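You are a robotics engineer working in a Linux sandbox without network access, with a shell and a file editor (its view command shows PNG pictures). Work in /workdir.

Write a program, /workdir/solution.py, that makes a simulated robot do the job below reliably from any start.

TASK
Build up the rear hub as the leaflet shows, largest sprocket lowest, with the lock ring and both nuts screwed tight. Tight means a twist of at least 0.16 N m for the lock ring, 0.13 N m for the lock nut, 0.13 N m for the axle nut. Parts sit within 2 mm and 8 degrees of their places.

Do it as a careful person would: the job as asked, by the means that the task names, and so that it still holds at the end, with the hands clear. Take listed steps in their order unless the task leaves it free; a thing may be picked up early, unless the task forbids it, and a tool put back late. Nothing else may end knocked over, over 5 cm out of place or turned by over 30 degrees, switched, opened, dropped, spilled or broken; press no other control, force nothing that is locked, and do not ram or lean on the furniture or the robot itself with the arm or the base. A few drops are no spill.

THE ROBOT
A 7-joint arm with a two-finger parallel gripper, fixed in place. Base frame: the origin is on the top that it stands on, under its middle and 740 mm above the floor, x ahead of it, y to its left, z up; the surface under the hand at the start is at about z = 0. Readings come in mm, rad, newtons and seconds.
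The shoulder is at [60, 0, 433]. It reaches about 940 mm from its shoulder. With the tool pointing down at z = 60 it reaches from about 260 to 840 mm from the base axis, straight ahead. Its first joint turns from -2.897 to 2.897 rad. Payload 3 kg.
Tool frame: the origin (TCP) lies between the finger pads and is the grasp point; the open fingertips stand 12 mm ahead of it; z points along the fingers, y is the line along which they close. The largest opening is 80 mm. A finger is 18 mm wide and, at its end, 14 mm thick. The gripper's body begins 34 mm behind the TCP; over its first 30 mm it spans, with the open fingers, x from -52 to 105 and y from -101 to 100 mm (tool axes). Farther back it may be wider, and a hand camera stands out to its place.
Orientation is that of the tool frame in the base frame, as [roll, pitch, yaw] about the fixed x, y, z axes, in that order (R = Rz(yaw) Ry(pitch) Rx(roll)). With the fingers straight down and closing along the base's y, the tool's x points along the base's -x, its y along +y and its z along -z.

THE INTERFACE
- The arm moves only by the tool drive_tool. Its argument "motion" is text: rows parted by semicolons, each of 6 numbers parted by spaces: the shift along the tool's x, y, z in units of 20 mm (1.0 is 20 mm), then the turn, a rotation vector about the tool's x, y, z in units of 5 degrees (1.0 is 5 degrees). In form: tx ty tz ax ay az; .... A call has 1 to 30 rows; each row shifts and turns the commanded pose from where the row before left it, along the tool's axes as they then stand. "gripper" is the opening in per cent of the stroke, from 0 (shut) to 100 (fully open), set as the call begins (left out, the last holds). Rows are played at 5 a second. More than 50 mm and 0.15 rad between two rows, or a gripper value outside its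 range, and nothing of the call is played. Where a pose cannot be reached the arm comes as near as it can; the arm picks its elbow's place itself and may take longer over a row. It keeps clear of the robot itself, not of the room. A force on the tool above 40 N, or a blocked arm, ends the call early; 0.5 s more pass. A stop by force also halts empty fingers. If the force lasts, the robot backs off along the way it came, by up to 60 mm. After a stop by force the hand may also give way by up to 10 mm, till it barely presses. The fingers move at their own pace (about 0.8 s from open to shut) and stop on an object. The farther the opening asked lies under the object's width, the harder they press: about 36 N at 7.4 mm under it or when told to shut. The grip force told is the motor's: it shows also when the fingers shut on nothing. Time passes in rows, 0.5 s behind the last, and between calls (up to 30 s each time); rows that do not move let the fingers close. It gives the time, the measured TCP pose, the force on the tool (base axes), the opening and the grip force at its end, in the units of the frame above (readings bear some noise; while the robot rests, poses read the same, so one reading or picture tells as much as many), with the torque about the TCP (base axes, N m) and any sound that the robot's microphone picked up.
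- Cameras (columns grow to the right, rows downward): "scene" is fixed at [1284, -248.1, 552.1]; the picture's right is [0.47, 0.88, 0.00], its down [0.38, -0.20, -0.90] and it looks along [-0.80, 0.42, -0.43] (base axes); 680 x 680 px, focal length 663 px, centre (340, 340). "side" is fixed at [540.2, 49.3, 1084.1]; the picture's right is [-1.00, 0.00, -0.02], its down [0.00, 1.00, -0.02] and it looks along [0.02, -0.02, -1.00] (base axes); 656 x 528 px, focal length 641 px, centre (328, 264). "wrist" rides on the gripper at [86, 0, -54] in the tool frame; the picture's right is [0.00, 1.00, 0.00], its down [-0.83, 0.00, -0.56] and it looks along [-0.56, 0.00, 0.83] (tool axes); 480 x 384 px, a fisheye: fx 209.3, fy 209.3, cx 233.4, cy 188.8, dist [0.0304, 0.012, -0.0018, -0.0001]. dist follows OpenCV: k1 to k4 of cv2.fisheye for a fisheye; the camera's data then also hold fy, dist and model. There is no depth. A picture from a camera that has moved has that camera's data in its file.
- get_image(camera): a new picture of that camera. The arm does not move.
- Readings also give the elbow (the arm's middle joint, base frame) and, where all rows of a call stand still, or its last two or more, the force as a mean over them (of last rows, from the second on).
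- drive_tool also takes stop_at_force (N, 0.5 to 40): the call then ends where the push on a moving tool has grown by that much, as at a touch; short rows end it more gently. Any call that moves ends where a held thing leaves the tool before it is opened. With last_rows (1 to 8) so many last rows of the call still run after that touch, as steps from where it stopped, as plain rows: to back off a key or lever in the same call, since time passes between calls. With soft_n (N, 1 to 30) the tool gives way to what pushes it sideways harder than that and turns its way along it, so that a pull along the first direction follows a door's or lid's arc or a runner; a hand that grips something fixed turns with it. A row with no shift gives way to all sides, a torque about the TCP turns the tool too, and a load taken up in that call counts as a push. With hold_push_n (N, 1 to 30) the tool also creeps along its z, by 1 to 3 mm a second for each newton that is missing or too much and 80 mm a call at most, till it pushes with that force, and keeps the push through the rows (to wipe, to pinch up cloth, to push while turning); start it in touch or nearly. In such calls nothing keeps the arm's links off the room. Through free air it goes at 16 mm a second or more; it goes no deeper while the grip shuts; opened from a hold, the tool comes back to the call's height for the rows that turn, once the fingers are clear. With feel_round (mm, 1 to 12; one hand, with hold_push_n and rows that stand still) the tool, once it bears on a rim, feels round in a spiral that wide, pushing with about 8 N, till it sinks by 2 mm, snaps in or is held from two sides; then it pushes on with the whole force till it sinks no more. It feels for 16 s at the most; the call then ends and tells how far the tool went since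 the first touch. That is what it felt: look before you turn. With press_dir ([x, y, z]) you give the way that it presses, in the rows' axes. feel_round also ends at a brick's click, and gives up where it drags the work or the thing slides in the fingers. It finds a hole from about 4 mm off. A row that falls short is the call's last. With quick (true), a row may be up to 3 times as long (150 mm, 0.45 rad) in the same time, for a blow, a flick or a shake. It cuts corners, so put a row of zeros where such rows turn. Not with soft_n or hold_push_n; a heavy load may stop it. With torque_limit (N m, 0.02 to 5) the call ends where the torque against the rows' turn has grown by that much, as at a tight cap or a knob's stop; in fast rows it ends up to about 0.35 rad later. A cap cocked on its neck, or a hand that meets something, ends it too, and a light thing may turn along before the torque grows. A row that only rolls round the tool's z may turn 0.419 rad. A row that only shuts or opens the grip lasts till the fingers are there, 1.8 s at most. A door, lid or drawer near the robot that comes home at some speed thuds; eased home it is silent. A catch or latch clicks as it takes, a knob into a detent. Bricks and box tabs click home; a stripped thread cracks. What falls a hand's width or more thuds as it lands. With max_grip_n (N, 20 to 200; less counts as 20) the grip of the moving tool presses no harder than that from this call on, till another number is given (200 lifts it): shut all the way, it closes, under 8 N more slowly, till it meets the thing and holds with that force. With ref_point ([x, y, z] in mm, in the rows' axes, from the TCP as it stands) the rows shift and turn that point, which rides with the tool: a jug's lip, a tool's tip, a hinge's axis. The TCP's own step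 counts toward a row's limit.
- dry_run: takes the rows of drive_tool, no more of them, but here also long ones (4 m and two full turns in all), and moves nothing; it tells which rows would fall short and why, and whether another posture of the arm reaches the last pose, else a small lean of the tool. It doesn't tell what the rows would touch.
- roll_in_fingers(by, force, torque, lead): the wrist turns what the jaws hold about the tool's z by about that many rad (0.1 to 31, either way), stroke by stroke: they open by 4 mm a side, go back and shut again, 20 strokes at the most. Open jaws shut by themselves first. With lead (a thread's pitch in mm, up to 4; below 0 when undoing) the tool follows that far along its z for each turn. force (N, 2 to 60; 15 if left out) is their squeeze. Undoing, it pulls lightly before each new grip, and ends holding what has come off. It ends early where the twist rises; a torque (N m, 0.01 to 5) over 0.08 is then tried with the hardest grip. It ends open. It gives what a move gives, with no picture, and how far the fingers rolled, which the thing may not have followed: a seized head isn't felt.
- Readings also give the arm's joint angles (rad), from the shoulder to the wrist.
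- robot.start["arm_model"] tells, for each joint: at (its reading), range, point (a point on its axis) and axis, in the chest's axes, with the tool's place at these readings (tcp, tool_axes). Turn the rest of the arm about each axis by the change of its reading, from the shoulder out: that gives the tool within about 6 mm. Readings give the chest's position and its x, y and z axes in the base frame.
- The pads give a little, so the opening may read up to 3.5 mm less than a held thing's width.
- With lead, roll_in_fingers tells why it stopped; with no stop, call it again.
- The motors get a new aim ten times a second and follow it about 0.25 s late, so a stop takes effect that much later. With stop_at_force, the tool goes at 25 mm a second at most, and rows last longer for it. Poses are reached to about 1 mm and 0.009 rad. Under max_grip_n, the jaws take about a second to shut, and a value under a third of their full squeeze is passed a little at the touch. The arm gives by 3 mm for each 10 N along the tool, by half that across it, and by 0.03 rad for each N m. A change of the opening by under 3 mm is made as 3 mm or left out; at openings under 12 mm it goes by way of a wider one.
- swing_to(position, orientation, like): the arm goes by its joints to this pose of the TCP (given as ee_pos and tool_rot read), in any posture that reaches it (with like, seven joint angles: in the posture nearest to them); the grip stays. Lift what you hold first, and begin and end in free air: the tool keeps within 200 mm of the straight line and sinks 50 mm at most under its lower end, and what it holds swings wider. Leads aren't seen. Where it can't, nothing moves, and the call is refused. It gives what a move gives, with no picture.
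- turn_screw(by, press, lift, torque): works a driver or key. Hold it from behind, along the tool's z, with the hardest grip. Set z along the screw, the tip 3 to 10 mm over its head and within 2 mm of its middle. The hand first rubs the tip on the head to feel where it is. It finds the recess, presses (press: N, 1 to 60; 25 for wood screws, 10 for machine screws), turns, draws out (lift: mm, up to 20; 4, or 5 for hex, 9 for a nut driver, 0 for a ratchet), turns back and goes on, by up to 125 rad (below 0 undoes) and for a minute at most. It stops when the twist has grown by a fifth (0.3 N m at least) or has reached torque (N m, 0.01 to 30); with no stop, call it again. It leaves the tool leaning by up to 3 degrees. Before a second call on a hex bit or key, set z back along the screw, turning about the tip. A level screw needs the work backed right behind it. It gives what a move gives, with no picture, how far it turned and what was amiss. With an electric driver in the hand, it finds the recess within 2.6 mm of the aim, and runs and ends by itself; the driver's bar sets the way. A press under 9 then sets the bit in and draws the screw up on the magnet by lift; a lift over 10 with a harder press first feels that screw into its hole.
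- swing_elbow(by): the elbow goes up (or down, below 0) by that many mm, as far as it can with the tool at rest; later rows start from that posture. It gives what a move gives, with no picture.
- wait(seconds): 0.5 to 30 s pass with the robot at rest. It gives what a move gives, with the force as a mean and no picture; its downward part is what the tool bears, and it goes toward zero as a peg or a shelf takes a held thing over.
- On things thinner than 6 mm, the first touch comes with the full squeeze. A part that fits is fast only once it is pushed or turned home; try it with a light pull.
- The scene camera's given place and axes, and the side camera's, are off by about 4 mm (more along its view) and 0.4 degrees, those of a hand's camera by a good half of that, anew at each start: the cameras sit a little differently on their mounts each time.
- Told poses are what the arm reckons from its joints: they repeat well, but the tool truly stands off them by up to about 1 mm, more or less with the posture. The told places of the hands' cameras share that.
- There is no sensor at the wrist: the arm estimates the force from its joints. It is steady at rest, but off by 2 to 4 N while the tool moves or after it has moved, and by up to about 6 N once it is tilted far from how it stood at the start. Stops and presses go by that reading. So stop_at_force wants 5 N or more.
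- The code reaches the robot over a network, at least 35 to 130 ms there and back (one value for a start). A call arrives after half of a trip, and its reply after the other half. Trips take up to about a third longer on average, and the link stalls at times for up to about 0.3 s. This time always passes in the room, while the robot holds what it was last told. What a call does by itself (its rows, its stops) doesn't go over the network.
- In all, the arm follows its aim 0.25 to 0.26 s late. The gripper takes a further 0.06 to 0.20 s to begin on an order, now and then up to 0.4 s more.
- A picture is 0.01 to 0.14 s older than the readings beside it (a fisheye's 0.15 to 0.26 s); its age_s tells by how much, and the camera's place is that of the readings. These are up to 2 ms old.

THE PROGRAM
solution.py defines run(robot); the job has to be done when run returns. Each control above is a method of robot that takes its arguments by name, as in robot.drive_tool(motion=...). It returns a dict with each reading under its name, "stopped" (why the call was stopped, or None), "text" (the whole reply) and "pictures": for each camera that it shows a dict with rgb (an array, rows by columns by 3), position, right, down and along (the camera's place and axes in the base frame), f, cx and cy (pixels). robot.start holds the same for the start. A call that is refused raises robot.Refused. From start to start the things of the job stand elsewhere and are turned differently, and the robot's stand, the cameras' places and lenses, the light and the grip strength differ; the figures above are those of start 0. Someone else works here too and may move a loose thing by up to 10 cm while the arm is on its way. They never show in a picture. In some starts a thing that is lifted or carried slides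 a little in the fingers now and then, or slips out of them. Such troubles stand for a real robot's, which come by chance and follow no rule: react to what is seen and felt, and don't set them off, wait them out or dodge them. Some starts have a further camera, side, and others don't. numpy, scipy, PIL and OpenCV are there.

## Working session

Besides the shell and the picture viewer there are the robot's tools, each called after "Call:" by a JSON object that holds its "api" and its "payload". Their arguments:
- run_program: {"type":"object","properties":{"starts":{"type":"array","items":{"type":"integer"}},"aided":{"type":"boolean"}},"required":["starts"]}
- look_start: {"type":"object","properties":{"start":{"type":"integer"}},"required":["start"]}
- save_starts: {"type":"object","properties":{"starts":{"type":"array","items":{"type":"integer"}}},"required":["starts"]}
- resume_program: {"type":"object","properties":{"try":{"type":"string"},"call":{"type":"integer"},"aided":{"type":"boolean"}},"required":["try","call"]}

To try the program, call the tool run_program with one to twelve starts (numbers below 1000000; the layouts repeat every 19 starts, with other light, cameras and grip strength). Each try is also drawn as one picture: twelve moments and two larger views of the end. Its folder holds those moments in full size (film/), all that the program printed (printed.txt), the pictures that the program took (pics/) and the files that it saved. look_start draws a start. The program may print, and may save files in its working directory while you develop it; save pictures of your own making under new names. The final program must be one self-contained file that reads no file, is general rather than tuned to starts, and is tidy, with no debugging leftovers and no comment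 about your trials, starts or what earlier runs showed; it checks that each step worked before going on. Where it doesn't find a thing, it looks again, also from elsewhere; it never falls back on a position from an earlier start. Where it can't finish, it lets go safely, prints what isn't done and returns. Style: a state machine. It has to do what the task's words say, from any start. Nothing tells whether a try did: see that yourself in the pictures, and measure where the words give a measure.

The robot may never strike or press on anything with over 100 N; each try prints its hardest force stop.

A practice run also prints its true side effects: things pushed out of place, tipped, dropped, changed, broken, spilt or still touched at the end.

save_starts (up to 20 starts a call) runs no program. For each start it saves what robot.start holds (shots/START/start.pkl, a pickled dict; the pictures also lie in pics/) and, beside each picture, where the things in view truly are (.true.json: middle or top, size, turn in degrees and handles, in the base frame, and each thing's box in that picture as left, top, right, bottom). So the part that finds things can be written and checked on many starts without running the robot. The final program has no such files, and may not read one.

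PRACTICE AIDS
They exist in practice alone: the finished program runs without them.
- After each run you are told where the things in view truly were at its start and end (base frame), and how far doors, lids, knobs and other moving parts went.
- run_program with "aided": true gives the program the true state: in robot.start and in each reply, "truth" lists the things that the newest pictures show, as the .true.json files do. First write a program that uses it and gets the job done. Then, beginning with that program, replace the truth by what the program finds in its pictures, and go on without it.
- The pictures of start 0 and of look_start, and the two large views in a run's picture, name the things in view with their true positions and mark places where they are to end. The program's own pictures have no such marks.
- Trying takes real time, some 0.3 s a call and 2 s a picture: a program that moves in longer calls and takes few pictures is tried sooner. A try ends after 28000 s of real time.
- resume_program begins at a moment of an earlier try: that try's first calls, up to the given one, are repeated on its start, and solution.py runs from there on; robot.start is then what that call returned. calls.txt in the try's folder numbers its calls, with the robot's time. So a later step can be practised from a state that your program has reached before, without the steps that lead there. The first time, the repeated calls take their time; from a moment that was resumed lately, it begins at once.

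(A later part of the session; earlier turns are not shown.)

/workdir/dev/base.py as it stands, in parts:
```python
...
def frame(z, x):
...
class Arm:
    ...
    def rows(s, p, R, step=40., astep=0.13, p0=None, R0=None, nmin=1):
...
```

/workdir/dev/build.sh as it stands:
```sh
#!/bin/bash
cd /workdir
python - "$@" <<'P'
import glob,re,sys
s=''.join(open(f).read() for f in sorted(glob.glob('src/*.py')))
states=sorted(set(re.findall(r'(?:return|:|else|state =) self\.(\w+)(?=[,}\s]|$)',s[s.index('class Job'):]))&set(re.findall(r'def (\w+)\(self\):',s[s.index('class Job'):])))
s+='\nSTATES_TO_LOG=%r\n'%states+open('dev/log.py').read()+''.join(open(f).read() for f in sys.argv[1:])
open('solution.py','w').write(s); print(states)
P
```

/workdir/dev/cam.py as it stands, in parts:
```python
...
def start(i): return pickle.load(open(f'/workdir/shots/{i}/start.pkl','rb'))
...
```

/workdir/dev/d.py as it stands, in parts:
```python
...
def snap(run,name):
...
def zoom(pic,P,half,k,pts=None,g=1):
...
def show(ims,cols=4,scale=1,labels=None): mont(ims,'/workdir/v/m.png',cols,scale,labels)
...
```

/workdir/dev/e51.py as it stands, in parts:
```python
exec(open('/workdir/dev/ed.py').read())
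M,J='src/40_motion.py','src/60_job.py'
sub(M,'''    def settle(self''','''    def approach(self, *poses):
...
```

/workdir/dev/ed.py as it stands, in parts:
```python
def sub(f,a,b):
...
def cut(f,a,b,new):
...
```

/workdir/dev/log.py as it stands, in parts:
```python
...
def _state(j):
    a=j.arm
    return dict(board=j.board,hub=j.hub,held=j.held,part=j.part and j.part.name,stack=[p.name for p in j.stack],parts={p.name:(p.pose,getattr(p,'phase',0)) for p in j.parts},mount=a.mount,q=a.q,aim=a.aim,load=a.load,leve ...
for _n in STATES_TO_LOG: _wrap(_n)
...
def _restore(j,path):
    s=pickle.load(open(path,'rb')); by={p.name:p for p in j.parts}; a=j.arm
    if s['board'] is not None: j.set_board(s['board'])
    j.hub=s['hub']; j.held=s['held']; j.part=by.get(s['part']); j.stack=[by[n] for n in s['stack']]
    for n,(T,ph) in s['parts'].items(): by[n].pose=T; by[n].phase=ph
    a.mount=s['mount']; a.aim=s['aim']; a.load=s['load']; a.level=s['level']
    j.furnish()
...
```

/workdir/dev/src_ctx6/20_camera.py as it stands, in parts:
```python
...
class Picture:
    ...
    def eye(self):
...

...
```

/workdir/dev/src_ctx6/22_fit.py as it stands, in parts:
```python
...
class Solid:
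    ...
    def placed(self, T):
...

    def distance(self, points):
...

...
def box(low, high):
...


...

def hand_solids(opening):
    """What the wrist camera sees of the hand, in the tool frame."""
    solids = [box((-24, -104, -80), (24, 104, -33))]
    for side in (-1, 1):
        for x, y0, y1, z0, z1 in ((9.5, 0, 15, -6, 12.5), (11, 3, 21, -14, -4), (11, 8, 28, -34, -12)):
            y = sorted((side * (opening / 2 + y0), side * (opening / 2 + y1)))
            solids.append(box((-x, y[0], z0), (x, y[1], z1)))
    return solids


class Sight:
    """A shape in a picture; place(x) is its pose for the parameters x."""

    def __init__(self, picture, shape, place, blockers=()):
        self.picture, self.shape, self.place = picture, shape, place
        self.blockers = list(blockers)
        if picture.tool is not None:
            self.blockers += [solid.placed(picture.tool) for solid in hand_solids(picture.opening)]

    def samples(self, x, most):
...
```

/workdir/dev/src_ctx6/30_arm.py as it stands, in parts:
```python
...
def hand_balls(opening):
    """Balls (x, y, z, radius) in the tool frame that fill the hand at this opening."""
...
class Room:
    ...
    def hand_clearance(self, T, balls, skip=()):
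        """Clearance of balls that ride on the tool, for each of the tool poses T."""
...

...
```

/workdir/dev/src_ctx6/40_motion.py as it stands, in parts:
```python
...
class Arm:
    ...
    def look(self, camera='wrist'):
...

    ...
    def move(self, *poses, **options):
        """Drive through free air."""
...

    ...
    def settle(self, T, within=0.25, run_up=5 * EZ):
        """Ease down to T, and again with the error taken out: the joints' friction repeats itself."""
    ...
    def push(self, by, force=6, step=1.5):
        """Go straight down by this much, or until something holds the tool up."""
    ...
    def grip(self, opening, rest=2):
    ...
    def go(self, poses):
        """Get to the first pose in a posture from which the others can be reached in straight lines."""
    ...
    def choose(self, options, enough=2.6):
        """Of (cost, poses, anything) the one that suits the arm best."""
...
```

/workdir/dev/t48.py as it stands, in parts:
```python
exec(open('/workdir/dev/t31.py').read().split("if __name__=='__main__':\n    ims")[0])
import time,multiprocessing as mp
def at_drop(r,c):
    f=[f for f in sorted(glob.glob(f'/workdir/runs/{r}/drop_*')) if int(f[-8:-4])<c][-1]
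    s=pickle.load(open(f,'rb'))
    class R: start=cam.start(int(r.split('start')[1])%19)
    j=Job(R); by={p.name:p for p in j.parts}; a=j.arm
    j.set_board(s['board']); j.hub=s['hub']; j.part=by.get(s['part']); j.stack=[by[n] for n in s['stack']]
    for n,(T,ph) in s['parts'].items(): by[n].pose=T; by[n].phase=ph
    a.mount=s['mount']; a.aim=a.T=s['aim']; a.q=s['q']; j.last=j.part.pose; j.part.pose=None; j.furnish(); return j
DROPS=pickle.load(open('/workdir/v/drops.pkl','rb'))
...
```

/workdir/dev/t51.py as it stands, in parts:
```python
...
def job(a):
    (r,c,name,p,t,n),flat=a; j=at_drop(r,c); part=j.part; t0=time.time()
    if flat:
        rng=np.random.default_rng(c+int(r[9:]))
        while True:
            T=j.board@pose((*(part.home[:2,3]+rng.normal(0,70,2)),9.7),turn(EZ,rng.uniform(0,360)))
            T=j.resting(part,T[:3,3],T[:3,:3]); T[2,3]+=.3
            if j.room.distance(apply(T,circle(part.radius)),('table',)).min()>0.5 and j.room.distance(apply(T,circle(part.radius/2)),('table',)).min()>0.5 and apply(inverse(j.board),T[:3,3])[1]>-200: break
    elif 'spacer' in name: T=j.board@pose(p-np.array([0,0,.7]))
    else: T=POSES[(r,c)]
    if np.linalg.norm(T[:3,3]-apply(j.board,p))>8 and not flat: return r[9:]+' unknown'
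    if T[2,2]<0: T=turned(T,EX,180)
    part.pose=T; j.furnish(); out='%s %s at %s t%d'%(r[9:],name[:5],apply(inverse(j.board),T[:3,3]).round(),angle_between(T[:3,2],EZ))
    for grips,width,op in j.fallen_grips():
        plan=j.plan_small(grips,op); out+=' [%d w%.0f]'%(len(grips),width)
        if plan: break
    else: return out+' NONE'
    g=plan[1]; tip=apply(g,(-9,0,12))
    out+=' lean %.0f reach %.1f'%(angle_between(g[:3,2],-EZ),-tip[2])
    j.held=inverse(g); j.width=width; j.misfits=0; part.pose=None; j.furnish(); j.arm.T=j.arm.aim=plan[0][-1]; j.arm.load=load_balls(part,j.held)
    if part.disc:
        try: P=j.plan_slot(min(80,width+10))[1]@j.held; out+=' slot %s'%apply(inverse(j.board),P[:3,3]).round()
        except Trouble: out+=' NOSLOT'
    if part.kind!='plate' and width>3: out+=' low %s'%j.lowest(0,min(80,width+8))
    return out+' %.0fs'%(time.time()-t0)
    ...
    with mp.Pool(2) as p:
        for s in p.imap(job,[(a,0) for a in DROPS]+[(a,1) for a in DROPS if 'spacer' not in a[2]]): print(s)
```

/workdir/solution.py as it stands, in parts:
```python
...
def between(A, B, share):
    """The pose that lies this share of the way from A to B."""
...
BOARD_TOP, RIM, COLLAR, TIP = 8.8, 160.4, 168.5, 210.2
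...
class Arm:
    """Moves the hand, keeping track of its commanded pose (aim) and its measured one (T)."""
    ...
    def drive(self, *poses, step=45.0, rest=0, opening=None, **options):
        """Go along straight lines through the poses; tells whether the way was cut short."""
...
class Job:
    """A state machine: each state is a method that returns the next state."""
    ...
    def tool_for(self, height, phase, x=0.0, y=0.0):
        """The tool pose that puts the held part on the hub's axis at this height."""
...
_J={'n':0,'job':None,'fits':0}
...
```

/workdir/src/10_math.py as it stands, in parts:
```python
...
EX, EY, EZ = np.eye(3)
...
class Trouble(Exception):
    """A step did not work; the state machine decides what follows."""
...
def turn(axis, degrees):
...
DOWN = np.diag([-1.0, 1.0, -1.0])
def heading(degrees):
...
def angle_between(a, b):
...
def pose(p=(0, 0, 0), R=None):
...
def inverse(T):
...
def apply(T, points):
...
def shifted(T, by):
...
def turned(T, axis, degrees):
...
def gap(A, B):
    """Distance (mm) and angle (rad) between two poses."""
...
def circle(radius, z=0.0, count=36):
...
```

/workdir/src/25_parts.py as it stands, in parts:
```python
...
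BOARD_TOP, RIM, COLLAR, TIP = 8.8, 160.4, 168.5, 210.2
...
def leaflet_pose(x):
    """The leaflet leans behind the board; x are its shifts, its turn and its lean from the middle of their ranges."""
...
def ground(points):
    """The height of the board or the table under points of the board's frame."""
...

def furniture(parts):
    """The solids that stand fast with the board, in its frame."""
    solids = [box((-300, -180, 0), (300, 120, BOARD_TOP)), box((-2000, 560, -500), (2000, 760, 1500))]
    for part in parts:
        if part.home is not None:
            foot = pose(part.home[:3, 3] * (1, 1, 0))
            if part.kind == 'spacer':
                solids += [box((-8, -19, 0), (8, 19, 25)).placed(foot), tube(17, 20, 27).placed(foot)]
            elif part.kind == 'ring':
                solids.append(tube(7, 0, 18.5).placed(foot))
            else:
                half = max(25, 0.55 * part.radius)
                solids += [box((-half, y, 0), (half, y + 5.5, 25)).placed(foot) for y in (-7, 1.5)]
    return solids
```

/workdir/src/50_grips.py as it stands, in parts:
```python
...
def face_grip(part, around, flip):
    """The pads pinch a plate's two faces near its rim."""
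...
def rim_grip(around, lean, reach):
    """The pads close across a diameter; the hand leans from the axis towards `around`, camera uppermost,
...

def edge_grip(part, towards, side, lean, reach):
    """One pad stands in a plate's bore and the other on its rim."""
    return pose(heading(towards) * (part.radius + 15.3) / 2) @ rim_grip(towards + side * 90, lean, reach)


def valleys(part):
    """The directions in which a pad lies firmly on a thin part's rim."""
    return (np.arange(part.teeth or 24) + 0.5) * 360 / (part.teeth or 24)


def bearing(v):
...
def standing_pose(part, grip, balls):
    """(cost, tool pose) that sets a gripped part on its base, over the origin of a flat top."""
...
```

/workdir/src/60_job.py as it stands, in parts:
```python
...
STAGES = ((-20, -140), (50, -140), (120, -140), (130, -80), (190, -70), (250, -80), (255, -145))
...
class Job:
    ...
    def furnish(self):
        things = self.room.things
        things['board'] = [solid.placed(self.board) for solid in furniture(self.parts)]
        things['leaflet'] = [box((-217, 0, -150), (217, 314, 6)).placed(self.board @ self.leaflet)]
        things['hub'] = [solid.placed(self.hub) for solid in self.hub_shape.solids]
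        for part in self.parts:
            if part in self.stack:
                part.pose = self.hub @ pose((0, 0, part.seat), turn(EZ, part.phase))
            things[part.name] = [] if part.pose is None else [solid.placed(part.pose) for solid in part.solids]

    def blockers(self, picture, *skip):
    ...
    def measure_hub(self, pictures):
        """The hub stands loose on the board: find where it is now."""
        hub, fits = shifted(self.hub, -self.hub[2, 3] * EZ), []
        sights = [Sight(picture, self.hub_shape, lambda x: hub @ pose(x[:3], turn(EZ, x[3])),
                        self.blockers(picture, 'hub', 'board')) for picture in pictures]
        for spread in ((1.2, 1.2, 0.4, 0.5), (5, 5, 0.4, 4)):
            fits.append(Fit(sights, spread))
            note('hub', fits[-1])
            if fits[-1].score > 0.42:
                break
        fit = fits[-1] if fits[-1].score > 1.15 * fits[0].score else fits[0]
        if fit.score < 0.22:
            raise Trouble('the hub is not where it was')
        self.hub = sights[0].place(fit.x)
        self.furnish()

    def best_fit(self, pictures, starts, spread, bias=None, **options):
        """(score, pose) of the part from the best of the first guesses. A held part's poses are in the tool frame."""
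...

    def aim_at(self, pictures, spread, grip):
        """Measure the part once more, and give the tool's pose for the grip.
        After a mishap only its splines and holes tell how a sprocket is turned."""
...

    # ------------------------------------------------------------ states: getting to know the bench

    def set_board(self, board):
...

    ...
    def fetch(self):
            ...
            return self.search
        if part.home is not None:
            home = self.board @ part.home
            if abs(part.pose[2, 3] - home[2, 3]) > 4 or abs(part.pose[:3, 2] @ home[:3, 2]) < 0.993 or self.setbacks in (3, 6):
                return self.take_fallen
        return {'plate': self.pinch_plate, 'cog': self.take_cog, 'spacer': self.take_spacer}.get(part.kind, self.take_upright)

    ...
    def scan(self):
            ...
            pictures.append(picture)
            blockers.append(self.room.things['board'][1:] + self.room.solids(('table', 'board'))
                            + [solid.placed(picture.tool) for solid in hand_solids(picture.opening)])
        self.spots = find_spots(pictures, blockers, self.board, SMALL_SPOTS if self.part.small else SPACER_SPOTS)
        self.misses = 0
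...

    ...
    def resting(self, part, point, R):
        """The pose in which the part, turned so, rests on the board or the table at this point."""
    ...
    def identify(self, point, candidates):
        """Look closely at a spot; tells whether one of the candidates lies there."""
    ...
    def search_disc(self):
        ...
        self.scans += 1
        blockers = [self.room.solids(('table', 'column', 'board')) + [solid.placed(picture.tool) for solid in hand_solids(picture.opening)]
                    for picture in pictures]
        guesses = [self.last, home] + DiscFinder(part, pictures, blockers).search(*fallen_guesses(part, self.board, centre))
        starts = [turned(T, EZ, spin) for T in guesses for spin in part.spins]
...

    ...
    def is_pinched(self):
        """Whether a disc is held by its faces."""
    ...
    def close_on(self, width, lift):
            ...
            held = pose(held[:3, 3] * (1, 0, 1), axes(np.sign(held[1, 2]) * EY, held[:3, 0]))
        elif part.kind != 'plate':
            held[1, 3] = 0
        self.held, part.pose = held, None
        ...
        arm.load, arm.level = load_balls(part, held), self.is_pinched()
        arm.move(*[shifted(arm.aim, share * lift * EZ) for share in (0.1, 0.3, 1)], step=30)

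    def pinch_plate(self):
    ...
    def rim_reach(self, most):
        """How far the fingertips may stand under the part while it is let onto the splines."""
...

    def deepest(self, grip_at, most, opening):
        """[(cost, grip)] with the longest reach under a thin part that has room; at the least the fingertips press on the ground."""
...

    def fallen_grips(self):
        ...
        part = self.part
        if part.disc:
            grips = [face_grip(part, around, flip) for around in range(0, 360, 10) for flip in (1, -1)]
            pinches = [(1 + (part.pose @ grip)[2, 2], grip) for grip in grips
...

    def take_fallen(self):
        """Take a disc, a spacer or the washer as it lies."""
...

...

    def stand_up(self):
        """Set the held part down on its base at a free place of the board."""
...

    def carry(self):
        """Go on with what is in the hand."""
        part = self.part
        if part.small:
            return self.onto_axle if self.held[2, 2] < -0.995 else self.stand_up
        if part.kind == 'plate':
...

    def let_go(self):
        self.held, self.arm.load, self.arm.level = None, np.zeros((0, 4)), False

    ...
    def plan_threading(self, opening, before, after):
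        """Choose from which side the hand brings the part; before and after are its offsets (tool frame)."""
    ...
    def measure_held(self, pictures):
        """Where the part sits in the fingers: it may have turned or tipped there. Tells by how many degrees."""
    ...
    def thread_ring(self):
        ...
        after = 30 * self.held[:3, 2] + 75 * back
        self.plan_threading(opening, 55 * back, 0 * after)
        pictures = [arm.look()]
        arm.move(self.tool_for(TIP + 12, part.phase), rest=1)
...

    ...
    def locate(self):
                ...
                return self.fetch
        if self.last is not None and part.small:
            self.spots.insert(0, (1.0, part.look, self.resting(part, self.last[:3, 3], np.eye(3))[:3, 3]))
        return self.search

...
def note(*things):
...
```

```bash
cd /workdir && cat > /tmp/e3.py <<'E'
exec(open('/workdir/dev/ed.py').read())
J='src/60_job.py'; P='src/25_parts.py'
sub(P,'''def furniture(parts):
    """The solids that stand fast with the board, in its frame."""
    solids = [box((-300, -180, 0), (300, 120, BOARD_TOP)), box((-2000, 560, -500), (2000, 760, 1500))]
''','''def holders(parts):
    """The posts and slotted blocks on the board, in its frame."""
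    solids = []
''')
sub(J,"        things['board'] = [solid.placed(self.board) for solid in furniture(self.parts)]\n","""        things['board'] = [box((-300, -180, 0), (300, 120, BOARD_TOP)).placed(self.board)]
        things['wall'] = [box((-2000, 560, -500), (2000, 760, 1500)).placed(self.board)]
        things['holders'] = [solid.placed(self.board) for solid in holders(self.parts)]
""")
sub(J,"self.blockers(picture, 'hub', 'board'))","self.blockers(picture, 'hub', 'board', 'holders'))")
sub(J,"""            blockers.append(self.room.things['board'][1:] + self.room.solids(('table', 'board'))
                            + [solid.placed(picture.tool) for solid in hand_solids(picture.opening)])
""","""            blockers.append(self.room.solids(('table', 'board')) + picture_hand(picture))
""")
sub(J,"""        blockers = [self.room.solids(('table', 'column', 'board')) + [solid.placed(picture.tool) for solid in hand_solids(picture.opening)]
                    for picture in pictures]
""","""        blockers = [self.room.solids(('table', 'board', 'holders')) + picture_hand(picture) for picture in pictures]
""")
cut('src/22_fit.py',"def hand_solids(opening):","class Sight:",'''def picture_hand(picture):
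    """The solids of the hand that a wrist picture shows."""
    solids = [box((-24, -104, -80), (24, 104, -33))]
    for side in (-1, 1):
        for x, y0, y1, z0, z1 in ((9.5, 0, 15, -6, 12.5), (11, 3, 21, -14, -4), (11, 8, 28, -34, -12)):
            y = sorted((side * (picture.opening / 2 + y0), side * (picture.opening / 2 + y1)))
            solids.append(box((-x, y[0], z0), (x, y[1], z1)))
    return [solid.placed(picture.tool) for solid in solids]


''')
sub('src/22_fit.py',"""        self.blockers = list(blockers)
        if picture.tool is not None:
            self.blockers += [solid.placed(picture.tool) for solid in hand_solids(picture.opening)]
""","""        self.blockers = list(blockers) + picture_hand(picture)
""")
cut(J,"    def deepest(self","    def take_fallen(self):",'''    def rate_leaned(self, grip_at, leans, most, opening):
        """(cost, grip)s from all round a thin part, each reaching as far under it as there is room.
        Where there is none, the fingertips press on the ground."""
        part, rated = self.part, []
        reaches, balls = np.r_[np.linspace(most, 3.5, 3), part.below + 1.7], hand_balls(opening)
        for towards, side, lean in itertools.product(valleys(part), (-90, 90), leans):
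            grips = np.array([grip_at(towards, side, lean, reach) for reach in reaches])
            tools = part.pose @ grips
            tools[-1, 2, 3] += 3
            free = np.flatnonzero(self.room.hand_clearance(tools, balls, (part.name,)) > (1.5, 1.5, 1.5, 0.5))
            stretch = self.arm.kin.stretch(tools[0])
            if len(free) and stretch < 0.99 and (side > 0 or part.kind == 'plate'):
                rated.append(((0, 0.1, 0.3, 0.8)[free[0]] + abs(lean - leans[0]) / 30 + 10 * max(0, stretch - 0.9), grips[free[0]]))
        return rated

    def rate_pinches(self):
        part = self.part
        grips = [face_grip(part, around, flip) for around in range(0, 360, 10) for flip in (1, -1)]
        clear = self.room.hand_clearance(part.pose @ np.array(grips), hand_balls(14), (part.name,))
        return [(1 + (part.pose @ grip)[2, 2], grip) for grip, room in zip(grips, clear) if room > 2]

    def fallen_grips(self):
        """The kinds of grip for a thin part that has left its holder, the best first: (cost, grip)s, width and opening."""
        part = self.part
        if part.kind == 'plate':
            yield self.rate_pinches(), 2 * part.below, 14
            width, opening, most = part.radius - 16.4, part.radius - 6, 5
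            grip_at = functools.partial(edge_grip, part)
        else:
            width, opening, most = 2 * part.radius, min(80, 2 * part.radius + 8), 4 if part.small else self.rim_reach(7)

            def grip_at(towards, side, lean, reach):
                return rim_grip(towards + side, lean, reach)

        if not part.small:
            yield self.rate_leaned(grip_at, (45, 53, 37 if part.kind == 'plate' else 60), most, opening), width, opening
        if part.kind == 'cog':
            yield self.rate_pinches(), 2 * part.below, 14
        yield self.rate_leaned(grip_at, (0, 12, 24, 32), most, opening), width, opening

''')
sub('src/50_grips.py',"rim_grip(towards + side * 90, lean, reach)","rim_grip(towards + side, lean, reach)")
cut(J,"    def stand_up(self):","    def carry(self):",'''    def stages(self):
        """(cost, point of the board)s where the held part can be laid down: the large ones go on the spacers' posts."""
        part = self.part
        if part.kind == 'spacer':
            return [(0, part.home[:3, 3] - part.below * EZ)]
        if part.disc:
            return [(0, (x, 40.5 if part.kind == 'plate' else 3, 28)) for x in (147.5, 222.5)]
        points = apply(self.board, [(x, y, 16) for x, y in STAGES])
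        return [(max(0, 60 - room) / 30, (x, y, BOARD_TOP))
                for (x, y), point, room in zip(STAGES, points, self.room.distance(points, ('table', 'board')))
                if room > 35 and self.arm.kin.stretch(pose(point, DOWN)) < 0.95]

    def stand_up(self):
        """Set the held part down on its base at a place where it can be taken well."""
        arm, part = self.arm, self.part
        _, tool = standing_pose(part, inverse(self.held), hand_balls(arm.opening))
        opening, options = min(80, self.width + 13), []
        for (cost, point), yaw in itertools.product(self.stages(), range(0, 360, 30)):
            T = self.board @ pose(point, turn(EZ, yaw)) @ tool
            if self.room.hand_clearance(shifted(T, 5 * EZ), hand_balls(opening))[0] > 4:
                options.append((cost + 0.1 * gap(T, arm.T)[1], [shifted(T, 40 * EZ), T]))
        above, T = arm.choose(options)[1]
        arm.go([above, T])
        arm.settle(shifted(T, 4 * EZ), 0.5)
        stopped = arm.push(4.5, 5, 1)
        note('set down', stopped, arm.T[:3, 3] - T[:3, 3])
        laid = arm.T @ self.held
        arm.grip(opening)
        self.let_go()
        arm.move(shifted(arm.aim, 35 * EZ))
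        self.presses += 1
        if not part.small:
            part.pose = laid
            return self.locate
        if not self.identify(laid[:3, 3], [part]) or self.presses > 4:
            raise Trouble('the %s does not stand where it was put' % part.name)
        return self.fetch

''')
cut(J,"        if part.small:\n            return self.onto_axle if","    def let_go",'''        lean = angle_between(self.held[:3, 2], -EZ)
        if part.small:
            return self.onto_axle if lean < 5.7 else self.stand_up
        if self.is_pinched():
            return self.thread_plate if part.kind == 'plate' and self.misfits < 1 else self.stand_in_slot
        if lean < 34.5:
            return self.stand_up
        return self.stand_in_slot if part.kind == 'plate' or (part.disc and self.misfits > 1) else self.thread_ring

''')
cut(J,"    def aim_at(self","    # ------------------------------------------------------------ states: getting to know",'''    def respin(self, pictures, T):
        """After a mishap only its splines and holes tell which way round a sprocket is."""
        if not (self.part.teeth and self.setbacks):
            return T
        starts = [turned(T, EZ, spin) for spin in np.arange(0, 360 / np.gcd(self.part.teeth, 9), 3)]
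        found = self.best_fit(pictures, starts, (0.3, 0.3, 0.3, 0.3, 0.3, 2), search=0)[1]
        note('respin', bearing((inverse(T) @ found)[:3, 0]))
        return found

    def aim_at(self, pictures, spread, grip):
        """Measure the part once more, and give the tool's pose for the grip."""
        part = self.part
        score, found = self.best_fit(pictures, [part.pose], spread)
        if score < 0.25:
            raise Trouble('the %s is not where it was' % part.name)
        part.pose = self.respin(pictures, found)
        self.furnish()
        return found @ grip

''')
sub(J,"        self.plan_threading(opening, 55 * back, 0 * after)\n","""        if self.misfits:
            pictures = [arm.look()]
            self.measure_held(pictures)
            self.held = self.respin(pictures, self.held)
        self.plan_threading(opening, 55 * back, 0 * after)
""")
sub('dev/t51.py',"    if part.disc:\n        try:","""    st=j.carry().__name__; out+=' '+st
    if st=='stand_up':
        _,tool=standing_pose(part,g,hand_balls(width)); opts=[(0,[shifted(T,40*EZ),T]) for (c,pt) in j.stages() for yaw in range(0,360,30) for T in [j.board@pose(pt,turn(EZ,yaw))@tool] if j.room.hand_clearance(shifted(T,5*EZ),hand_balls(min(80,width+13)))[0]>4]
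        try: P=j.arm.choose(opts)[1][1]@j.held; out+=' stage %s t%d'%(apply(inverse(j.board),P[:3,3]).round(),angle_between(P[:3,2],EZ))
        except Trouble: out+=' NOSTAGE'
    elif part.disc:
        try:""")
sub('dev/t51.py',"    elif 'spacer' in name: T","    elif flat==0 and 'spacer' in name: T")
sub('dev/t51.py',"    if flat:\n","    if flat==2: T=j.board@pose(np.add(j.stages()[c%len(j.stages())][1],(0,0,part.below)),turn(EZ,c))\n    elif flat:\n")
sub('dev/t51.py',"for s in p.imap(job,[(a,0) for a in DROPS]+[(a,1) for a in DROPS if 'spacer' not in a[2]]): print(s)","""for s in p.imap(job,[(a,0) for a in DROPS]+[(a,1) for a in DROPS]+[(a,2) for a in DROPS if 'spacer' not in a[2]]):
            if 'NO' in s or 'stand_up' in s: print(s)
            else: print('.',end='')""")
E
python /tmp/e3.py && python dev/t51.py
```

```text
.76 space at [73. 53. 10.] t0 [0 w41] [0 w41] NONE
...78 21 to at [-206.  -40.   22.] t14 [0 w2] [0 w28] [0 w28] NONE
78 space at [80. 54. 10.] t0 [0 w41] [0 w41] NONE
..79 space at [145.  47.  10.] t0 [0 w41] [10 w41] lean 12 reach 3.2 stand_up stage [185.  78.  30.] t9 low None 2s
..81 space at [138.  53.  10.] t0 [0 w41] [0 w41] NONE
.82 space at [80. 55. 10.] t0 [0 w41] [0 w41] NONE
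.....84 14 to at [-130. -193.    7.] t10 [9 w60] lean 45 reach 3.5 thread_ring NOSLOT low 154.9 1s
..87 spoke at [-320.    8.    8.] t6 [0 w2] [0 w46] [1 w46] lean 24 reach 2.7 stand_up stage [147.  41.  40.] t9 1s
..76 space at [140.  68.  10.] t0 [0 w41] [1 w41] lean 32 reach 3.2 stand_up stage [110.  78.  30.] t9 low 161.9 1s
....78 space at [144.  85.  10.] t0 [0 w41] [0 w41] NONE
..79 space at [153.   7.  10.] t0 [0 w41] [25 w41] lean 12 reach 3.2 stand_up stage [185.  78.  30.] t9 low None 3s
80 spoke at [-315.  121.   10.] t0 [0 w2] [0 w46] [3 w46] NONE
...82 space at [65. 62. 10.] t0 [0 w41] [0 w41] NONE
83 21 to at [-282.    1.   10.] t0 [0 w2] [19 w28] lean 37 reach 2.6 stand_in_slot NOSLOT 1s
.83 space at [228.  16.  10.] t0 [2 w41] [18 w41] lean 12 reach 3.2 stand_up stage [185.  78.  30.] t9 low None 3s
84 18 to at [ -70. -102.   10.] t0 [0 w76] [0 w2] [7 w76] lean 0 reach 2.6 stand_up stage [222.   3.  36.] t9 low None 2s
84 16 to at [-304.  -51.   10.] t0 [7 w68] lean 45 reach 2.6 thread_ring NOSLOT low 149.9 1s
84 14 to at [ -25. -126.   10.] t0 [16 w60] lean 45 reach 2.6 thread_ring NOSLOT low 154.9 1s
.................84 16 to at [222.   3.  29.] t0 [27 w68] lean 45 reach 7.0 thread_ring NOSLOT low 149.9 1s
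84 14 to at [222.   3.  29.] t0 [24 w60] lean 45 reach 5.2 thread_ring NOSLOT low 154.9 1s
...
```

```bash
cd /workdir && cat > dev/t52.py <<'E'
exec(open('/workdir/dev/t48.py').read().split("if __name__=='__main__':\n    A=")[0])
ims=[]
for r,c,name,p,t,n in DROPS:
    if (r[9:],name[:2]) in (('78','21'),('81','sp'),('76','sp')):
        j=at_drop(r,c)
        for i in ((0,1) if name[0]=='2' else (2,)):
            q=snap(r,n+i); pts=[]
            for s in j.room.things['holders']:
                if len(s.half)==3:
                    h=s.half; pts+=[apply(s.T,np.array([(u,v*h[1],h[2]) for u in np.linspace(-h[0],h[0],20) for v in (-1,1)]+[(u*h[0],v,h[2]) for v in np.linspace(-h[1],h[1],8) for u in (-1,1)]))]
            ims.append(zoom(q,apply(j.board,p),75,3.2,np.vstack(pts),.7))
show(ims,2)
E
python dev/t52.py
```

```text
(no output)
```

View /workdir/v/m.png

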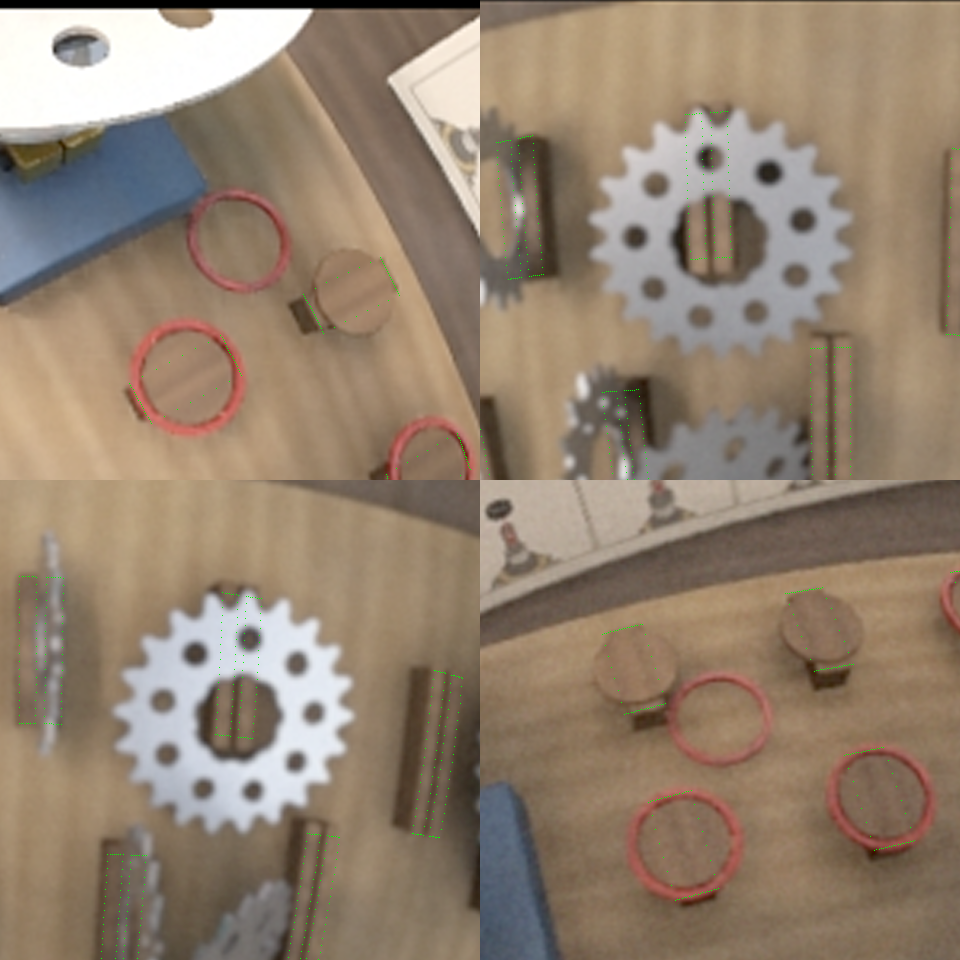

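```bash
cd /workdir && cat > /tmp/e4.py <<'E'
exec(open('/workdir/dev/ed.py').read())
J='src/60_job.py'; P='src/25_parts.py'; G='src/50_grips.py'
sub(P,"half = max(25, 0.55 * part.radius)","half = max(26, 0.62 * part.radius)")
cut(G,"def edge_grip","def valleys",'''def edge_grip(part, towards, side, lean, reach):
    """One pad stands in a thin part's bore and the other on its rim."""
    return pose(heading(towards) * (part.radius + 15.3) / 2) @ rim_grip(towards + side, lean, reach)


def diameter_grip(part, towards, side, lean, reach):
    return rim_grip(towards + side, lean, reach)


''')
cut(J,"    def rate_leaned(","    def rate_pinches",'''    def rate_leaned(self, grip_at, leans):
        """(cost, grip)s from all round a thin part, each reaching as far under it as there is room; their width and opening.
        Where there is no room under the part, the fingertips press on the ground."""
        part, rated = self.part, []
        across = grip_at is diameter_grip
        width = 2 * part.radius if across else part.radius - 16.4
        opening, most = min(80, width + (8 if across else 10)), self.rim_reach(7) if across and not part.small else 4.5
        reaches, balls = np.r_[np.linspace(most, 3.5, 3), part.below + 1.7], hand_balls(opening)
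        for towards, side, lean in itertools.product(valleys(part), (90,) if across else (90, -90), leans):
            grips = np.array([grip_at(part, towards, side, lean, reach) for reach in reaches])
            tools = part.pose @ grips
            tools[-1, 2, 3] += 3
            free = np.flatnonzero(self.room.hand_clearance(tools, balls, (part.name,)) > (1.5, 1.5, 1.5, 0.5))
            stretch = self.arm.kin.stretch(tools[0])
            if len(free) and stretch < 0.995:
                rated.append(((0, 0.1, 0.3, 0.8)[free[0]] + abs(lean - leans[0]) / 30 + 10 * max(0, stretch - 0.9), grips[free[0]]))
        return rated, width, opening

''')
sub(J,"for grip, room in zip(grips, clear) if room > 2]\n","for grip, room in zip(grips, clear) if room > 2], 2 * part.below, 14\n")
cut(J,"    def fallen_grips(self):","    def take_fallen(self):",'''    def fallen_grips(self):
        """The kinds of grip for a thin part that has left its holder, the most useful first."""
        part, upright = self.part, (0, 12, 24, 32)
        if part.kind in ('cog', 'spacer'):
            yield self.rate_leaned(diameter_grip, (45, 53, 60))
        if part.disc:
            yield self.rate_pinches()
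            yield self.rate_leaned(edge_grip, (45, 53, 38))
        if part.kind != 'plate':
            yield self.rate_leaned(diameter_grip, upright)
        if not part.small:
            yield self.rate_leaned(edge_grip, upright)

''')
cut(J,"        if part.home is not None:\n            home = self.board @ part.home\n            if abs(part.pose[2, 3]","        return {'plate': self.pinch_plate",'''        if part.home is not None and self.setbacks:
            home = self.board @ part.home
            stands = part.disc and abs(part.pose[2, 3] - home[2, 3]) < 4 and abs(part.pose[:3, 2] @ home[:3, 2]) > 0.993
            if not stands or self.setbacks % 4 == 0:
                return self.take_fallen
''')
sub(J,"        elif part.kind != 'plate':\n            held[1, 3] = 0","        elif width > part.radius:\n            held[1, 3] = 0")
cut(J,"        \"\"\"(cost, point of the board)s where","        points = apply(self.board, [(x, y, 16)",'''        """(cost, point of the board)s where the held part can be laid down: the thin ones go on top of holders."""
        part = self.part
        if not part.small:
            blocks = [(0.2 * i, (*other.home[:2, 3], 25)) for i, other in enumerate(self.parts[:2]) if other in self.stack]
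            return blocks + [(0.1, (x, 40.5, 28)) for x in (147.5, 222.5) if part.kind == 'plate']
''')
sub(J,"        return self.stand_in_slot if part.kind == 'plate' or (part.disc and self.misfits > 1) else self.thread_ring\n",
"        return self.stand_in_slot if part.disc and (self.width < part.radius or self.misfits > 1) else self.thread_ring\n")
sub(J,"        if self.last is not None and part.small:\n","        if self.last is not None:\n")
sub(J,"self.resting(part, self.last[:3, 3], np.eye(3))[:3, 3]))\n        return self.search","self.resting(part, self.last[:3, 3], np.eye(3))[:3, 3]))\n        return self.search")
sub('dev/t51.py',"    if part.kind!='plate' and width>3:","    if st=='thread_ring':")
sub('dev/t51.py',"[(a,2) for a in DROPS if 'spacer' not in a[2]]","[(a,2) for a in DROPS]")
sub('dev/t51.py',"if 'NO' in s or 'stand_up' in s:","if 'NO' in s or 'None' in s or 'stand_up' in s:")
E
python /tmp/e4.py && python dev/t51.py
```

```text
.76 space at [73. 53. 10.] t0 [0 w41] [0 w41] [0 w4] NONE
...78 21 to at [-206.  -40.   22.] t14 [0 w2] [0 w28] [0 w28] NONE
78 space at [80. 54. 10.] t0 [0 w41] [0 w41] [2 w4] NONE
..79 space at [145.  47.  10.] t0 [0 w41] [10 w41] lean 12 reach 3.2 stand_up stage [-175.   95.   30.] t9 1s
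..81 space at [138.  53.  10.] t0 [0 w41] [0 w41] [35 w4] lean 0 reach 3.2 stand_up stage [-175.   95.   30.] t9 2s
.82 space at [80. 55. 10.] t0 [0 w41] [0 w41] [1 w4] NONE
.....84 14 to at [-130. -193.    7.] t10 [9 w60] lean 45 reach 3.5 thread_ring NOSLOT low 154.9 1s
..87 spoke at [-320.    8.    8.] t6 [0 w2] [1 w46] [1 w46] lean 24 reach 2.7 stand_up stage [147.  41.  40.] t9 1s
..76 space at [140.  68.  10.] t0 [0 w41] [1 w41] lean 32 reach 3.2 stand_up stage [-175.   95.   30.] t9 1s
....78 space at [144.  85.  10.] t0 [0 w41] [0 w41] [0 w4] NONE
..79 space at [153.   7.  10.] t0 [0 w41] [25 w41] lean 12 reach 3.2 stand_up stage [-175.   95.   30.] t9 2s
80 spoke at [-315.  121.   10.] t0 [0 w2] [3 w46] [4 w46] NONE
...82 space at [65. 62. 10.] t0 [0 w41] [0 w41] [0 w4] NONE
83 21 to at [-282.    1.   10.] t0 [0 w2] [19 w28] lean 38 reach 2.6 stand_in_slot NOSLOT 1s
.83 space at [228.  16.  10.] t0 [2 w41] [18 w41] lean 12 reach 3.2 stand_up stage [-175.   95.   30.] t9 2s
.84 16 to at [-304.  -51.   10.] t0 [7 w68] lean 45 reach 2.6 thread_ring NOSLOT low 149.9 0s
84 14 to at [ -25. -126.   10.] t0 [16 w60] lean 45 reach 2.6 thread_ring NOSLOT low 154.9 1s
.......................84 16 to at [-205.   45.   26.] t0 [17 w68] lean 45 reach 7.0 thread_ring NOSLOT low 149.9 1s
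84 14 to at [-205.   45.   26.] t0 [18 w60] lean 45 reach 7.0 thread_ring NOSLOT low 154.9 1s
....
```

```bash
cd /workdir && cat > dev/t53.py <<'E'
exec(open('/workdir/dev/t48.py').read().split("if __name__=='__main__':\n    A=")[0])
for r,c,name,p,t,n in DROPS:
    if (r[9:],name[:2]) in (('76','sp'),('78','sp')):
        j=at_drop(r,c); part=j.part; part.pose=j.board@pose(p-np.array([0,0,.7])); j.furnish(); rows=[]; balls=hand_balls(14)
        for tw,side,lean in itertools.product(valleys(part),(90,-90),(0,12,24,32)):
            T=shifted(part.pose@edge_grip(part,tw,side,lean,3.2),3*EZ); pts=apply(T,balls[:,:3]); w=[]
            for k,ss in j.room.things.items():
                if k!=part.name and ss:
                    d=np.min([s.distance(pts) for s in ss],0)-balls[:,3]; w.append((round(d.min(),1),k,balls[d.argmin()].tolist()))
            rows.append((min(w),tw,side,lean,round(j.arm.kin.stretch(T),3)))
        for x in sorted(rows,reverse=True)[:6]: print(x)
E
python dev/t53.py
```

```text
((np.float64(-0.2), 'holders', [-7.0, -9.0, -3.0, 2.0]), np.float64(352.5), 90, 12, np.float64(0.741))
((np.float64(-2.0), 'spoke guard', [92.0, 0.0, -64.0, 25.0]), np.float64(352.5), 90, 32, np.float64(0.789))
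((np.float64(-2.4), 'spoke guard', [0.0, 0.0, -130.0, 47.0]), np.float64(337.5), -90, 0, np.float64(0.719))
((np.float64(-2.8), 'spoke guard', [92.0, 0.0, -64.0, 25.0]), np.float64(352.5), 90, 24, np.float64(0.767))
((np.float64(-2.9), 'spoke guard', [92.0, 0.0, -64.0, 25.0]), np.float64(337.5), 90, 12, np.float64(0.749))
((np.float64(-3.1), 'spoke guard', [92.0, 0.0, -64.0, 25.0]), np.float64(172.5), -90, 12, np.float64(0.699))
((np.float64(1.0), 'spoke guard', [0.0, -72.0, -82.0, 29.0]), np.float64(337.5), -90, 0, np.float64(0.727))
((np.float64(0.9), 'spoke guard', [0.0, 0.0, -130.0, 47.0]), np.float64(322.5), -90, 0, np.float64(0.723))
((np.float64(-0.2), 'hub', [92.0, 0.0, -64.0, 25.0]), np.float64(322.5), 90, 0, np.float64(0.723))
((np.float64(-0.6), 'holders', [-7.0, -9.0, -3.0, 2.0]), np.float64(352.5), 90, 24, np.float64(0.775))
((np.float64(-1.1), 'spoke guard', [0.0, 65.0, -115.0, 22.0]), np.float64(337.5), 90, 0, np.float64(0.727))
((np.float64(-1.3), 'spoke guard', [92.0, 0.0, -64.0, 25.0]), np.float64(337.5), 90, 12, np.float64(0.757))
```

```bash
cd /workdir && sed -i 's/part, upright = self.part, (0, 12, 24, 32)/part, upright = self.part, (0, 10, -10, 20, -20, 30)/' src/60_job.py && cat > dev/t54.py <<'E'
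exec(open('/workdir/dev/t51.py').read().split("if __name__=='__main__':\n    with")[0])
def job2(k):
    rng=np.random.default_rng(k); A=[a for a in DROPS if 'spacer' in a[2]]; r,c,name,p,t,n=A[k%len(A)]; j=at_drop(r,c); part=j.part
    while True:
        p=np.r_[part.home[:2,3]+rng.normal(0,35,2),11]
        if j.room.distance(apply(j.board,p+circle(20.4)),('table','board')).min()>0 and j.room.distance(apply(j.board,p)[None],('table','board'))>0: break
    return job(((r,c,name,p.round(),t,n),0))
with mp.Pool(2) as p:
    R=p.map(job,[(a,0) for a in DROPS if 'spacer' in a[2]])+p.map(job2,range(70))
print(len(R),sum('stand_up' in s for s in R)); print('\n'.join(s for s in R if 'NO' in s or 'None' in s))
E
python dev/t54.py
```

```text
77 55
78 space at [80. 54. 10.] t0 [0 w41] [0 w41] [5 w4] NONE
82 space at [53. 78. 10.] t0 [0 w41] [0 w41] [2 w4] NONE
78 space at [62. 66. 10.] t0 [0 w41] [0 w41] [1 w4] NONE
81 space at [224.  90.  10.] t0 [0 w41] [0 w41] [1 w4] NONE
76 space at [82. 40. 10.] t0 [0 w41] [0 w41] [3 w4] NONE
76 space at [68. 83. 10.] t0 [0 w41] [0 w41] [0 w4] NONE
78 space at [71. 68. 10.] t0 [0 w41] [0 w41] [1 w4] NONE
82 space at [69. 90. 10.] t0 [0 w41] [0 w41] [0 w4] NONE
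81 space at [154.  94.  10.] t0 [0 w41] [0 w41] [0 w4] NONE
76 space at [141.  96.  10.] t0 [0 w41] [0 w41] [1 w4] NONE
78 space at [63. 72. 10.] t0 [0 w41] [0 w41] [0 w4] NONE
76 space at [80. 89. 10.] t0 [0 w41] [0 w41] [3 w4] NONE
76 space at [52. 75. 10.] t0 [0 w41] [0 w41] [3 w4] NONE
79 space at [146.  85.  10.] t0 [0 w41] [0 w41] [0 w4] NONE
```

```bash
cd /workdir && cat > /tmp/e5.py <<'E'
exec(open('/workdir/dev/ed.py').read())
J='src/60_job.py'
sub(J,"""        arm.move(*[shifted(arm.aim, share * lift * EZ) for share in (0.1, 0.3, 1)], step=30)
""","""        heights = np.linspace(0, lift, 13)
        clear = self.room.hand_clearance([shifted(arm.aim, height * EZ) for height in heights], hand_balls(arm.opening))
        lift = max(5, heights[np.cumprod(clear >= min(clear[0], 0)).astype(bool)][-1])
        arm.move(*[shifted(arm.aim, share * lift * EZ) for share in (0.1, 0.3, 1)], step=30)
""")
sub('dev/t48.py',"j.last=j.part.pose;","j.leaflet=leaflet_pose((0,0,0,0)); j.last=j.part.pose;")
sub('dev/log.py',"return dict(board=j.board,","return dict(leaflet=j.leaflet,width=j.width,setbacks=j.setbacks,last=j.last,misfits=j.misfits,board=j.board,")
sub('dev/log.py',"    j.hub=s['hub']; j.held","    j.__dict__.update({k:s[k] for k in ('leaflet','width','setbacks','last','misfits') if k in s})\n    j.hub=s['hub']; j.held")
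sub('dev/t31.py',"j.set_board(s['board']); j.hub","j.__dict__.update({k:s[k] for k in ('leaflet','width','setbacks','last','misfits') if k in s}); j.set_board(s['board']); j.hub")
E
python /tmp/e5.py; python dev/t54.py; grep -h " leaflet" runs/022*/log.txt | cut -c10-100
```

```text
77 53

2 leaflet x[0.49 8.8  0.77 0.08] err[0.14 0.21 0.08 0.15] score 0.89 sup 372  #3
2 leaflet x[ 8.62 19.24  4.33 -0.32] err[0.14 0.23 0.09 0.15] score 0.87 sup 354  #3
0 leaflet x[-10.54   7.74  -5.28   0.35] err[0.13 0.18 0.06 0.22] score 0.76 sup 357  #3
1 leaflet x[ 9.3   3.57  0.18 -0.41] err[0.14 0.21 0.08 0.15] score 0.87 sup 378  #3
1 leaflet x[ 6.55 -6.11  2.08  0.21] err[0.12 0.19 0.07 0.17] score 0.82 sup 395  #3
1 leaflet x[0.2  4.39 5.19 0.03] err[0.12 0.19 0.07 0.14] score 0.80 sup 406  #3
0 leaflet x[-5.81  0.31 -2.91  0.24] err[0.14 0.23 0.09 0.18] score 0.82 sup 332  #3
1 leaflet x[ 3.43  8.06 -1.84  0.69] err[0.15 0.22 0.09 0.21] score 0.82 sup 318  #3
0 leaflet x[-8.68 -6.44 -2.98  0.42] err[0.2  0.15 0.06 0.46] score 0.76 sup 332  #3
2 leaflet x[-1.29  5.36 -1.55 -0.11] err[0.13 0.2  0.07 0.15] score 0.87 sup 396  #3
0 leaflet x[  0.26 -17.28   0.56  -0.38] err[0.11 0.15 0.06 0.14] score 0.81 sup 453  #3
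0 leaflet x[ -6.3  -16.29  -0.82   0.53] err[0.11 0.14 0.05 0.15] score 0.83 sup 453  #3
```

```bash
cd /workdir && cat > dev/x8.py <<'E'

_run=run
def run(robot):
    seed=int(np.asarray(robot.start['pictures']['scene']['rgb']).sum())%100000; rng=np.random.default_rng(seed)
    lo,hi=RANGES[seed%len(RANGES)]; done=set(); move=Arm.move; nxt=Job.next_part
    def next_part(self):
        if len(self.stack)>=hi: return self.finish
        return nxt(self)
    Job.next_part=next_part
    def lift(a,*poses,**k):
        j=_J['job']; part=j.part
        if k.get('step')!=30 or j.held is None or part.name in done or not lo<=j.parts.index(part)<hi: return move(a,*poses,**k)
        done.add(part.name); mode=rng.choice(['lift','lift','route']); h=rng.uniform(30,90) if part.disc else rng.uniform(8,30)
        if mode=='lift': move(a,*[shifted(a.aim,s*h*EZ) for s in (.2,1)],step=31)
        else:
            move(a,*poses,step=31); move(a,shifted(a.aim,max(0,150-a.aim[2,3])*EZ))
            goal=min((j.tool_for(TIP+12,ph) for ph in range(0,360,40)),key=lambda T:gap(T,a.aim)[1])
            a.go([between(a.aim,goal,rng.uniform(.05,.4))])
        a.drive(shifted(a.aim,25*EZ),rest=8,opening=min(80,a.opening+8)); a.grip(j.width-2.8 if part.soft else 0,3)
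        note('DROP',part.name,mode); raise Trouble('dropped on purpose')
    Arm.move=lift; _J['tmax']=2200
    _run(robot)
RANGES=[(0,7),(7,14)]
E
dev/build.sh dev/x8.py >/dev/null && python -c "
import ast,sys;ast.parse(open('/workdir/solution.py').read())" && python dev/t51.py | tail -3
```

```text
.......................84 16 to at [-205.   45.   26.] t0 [17 w68] lean 45 reach 7.0 thread_ring NOSLOT low 149.9 1s
84 14 to at [-205.   45.   26.] t0 [18 w60] lean 45 reach 7.0 thread_ring NOSLOT low 154.9 1s
....
```

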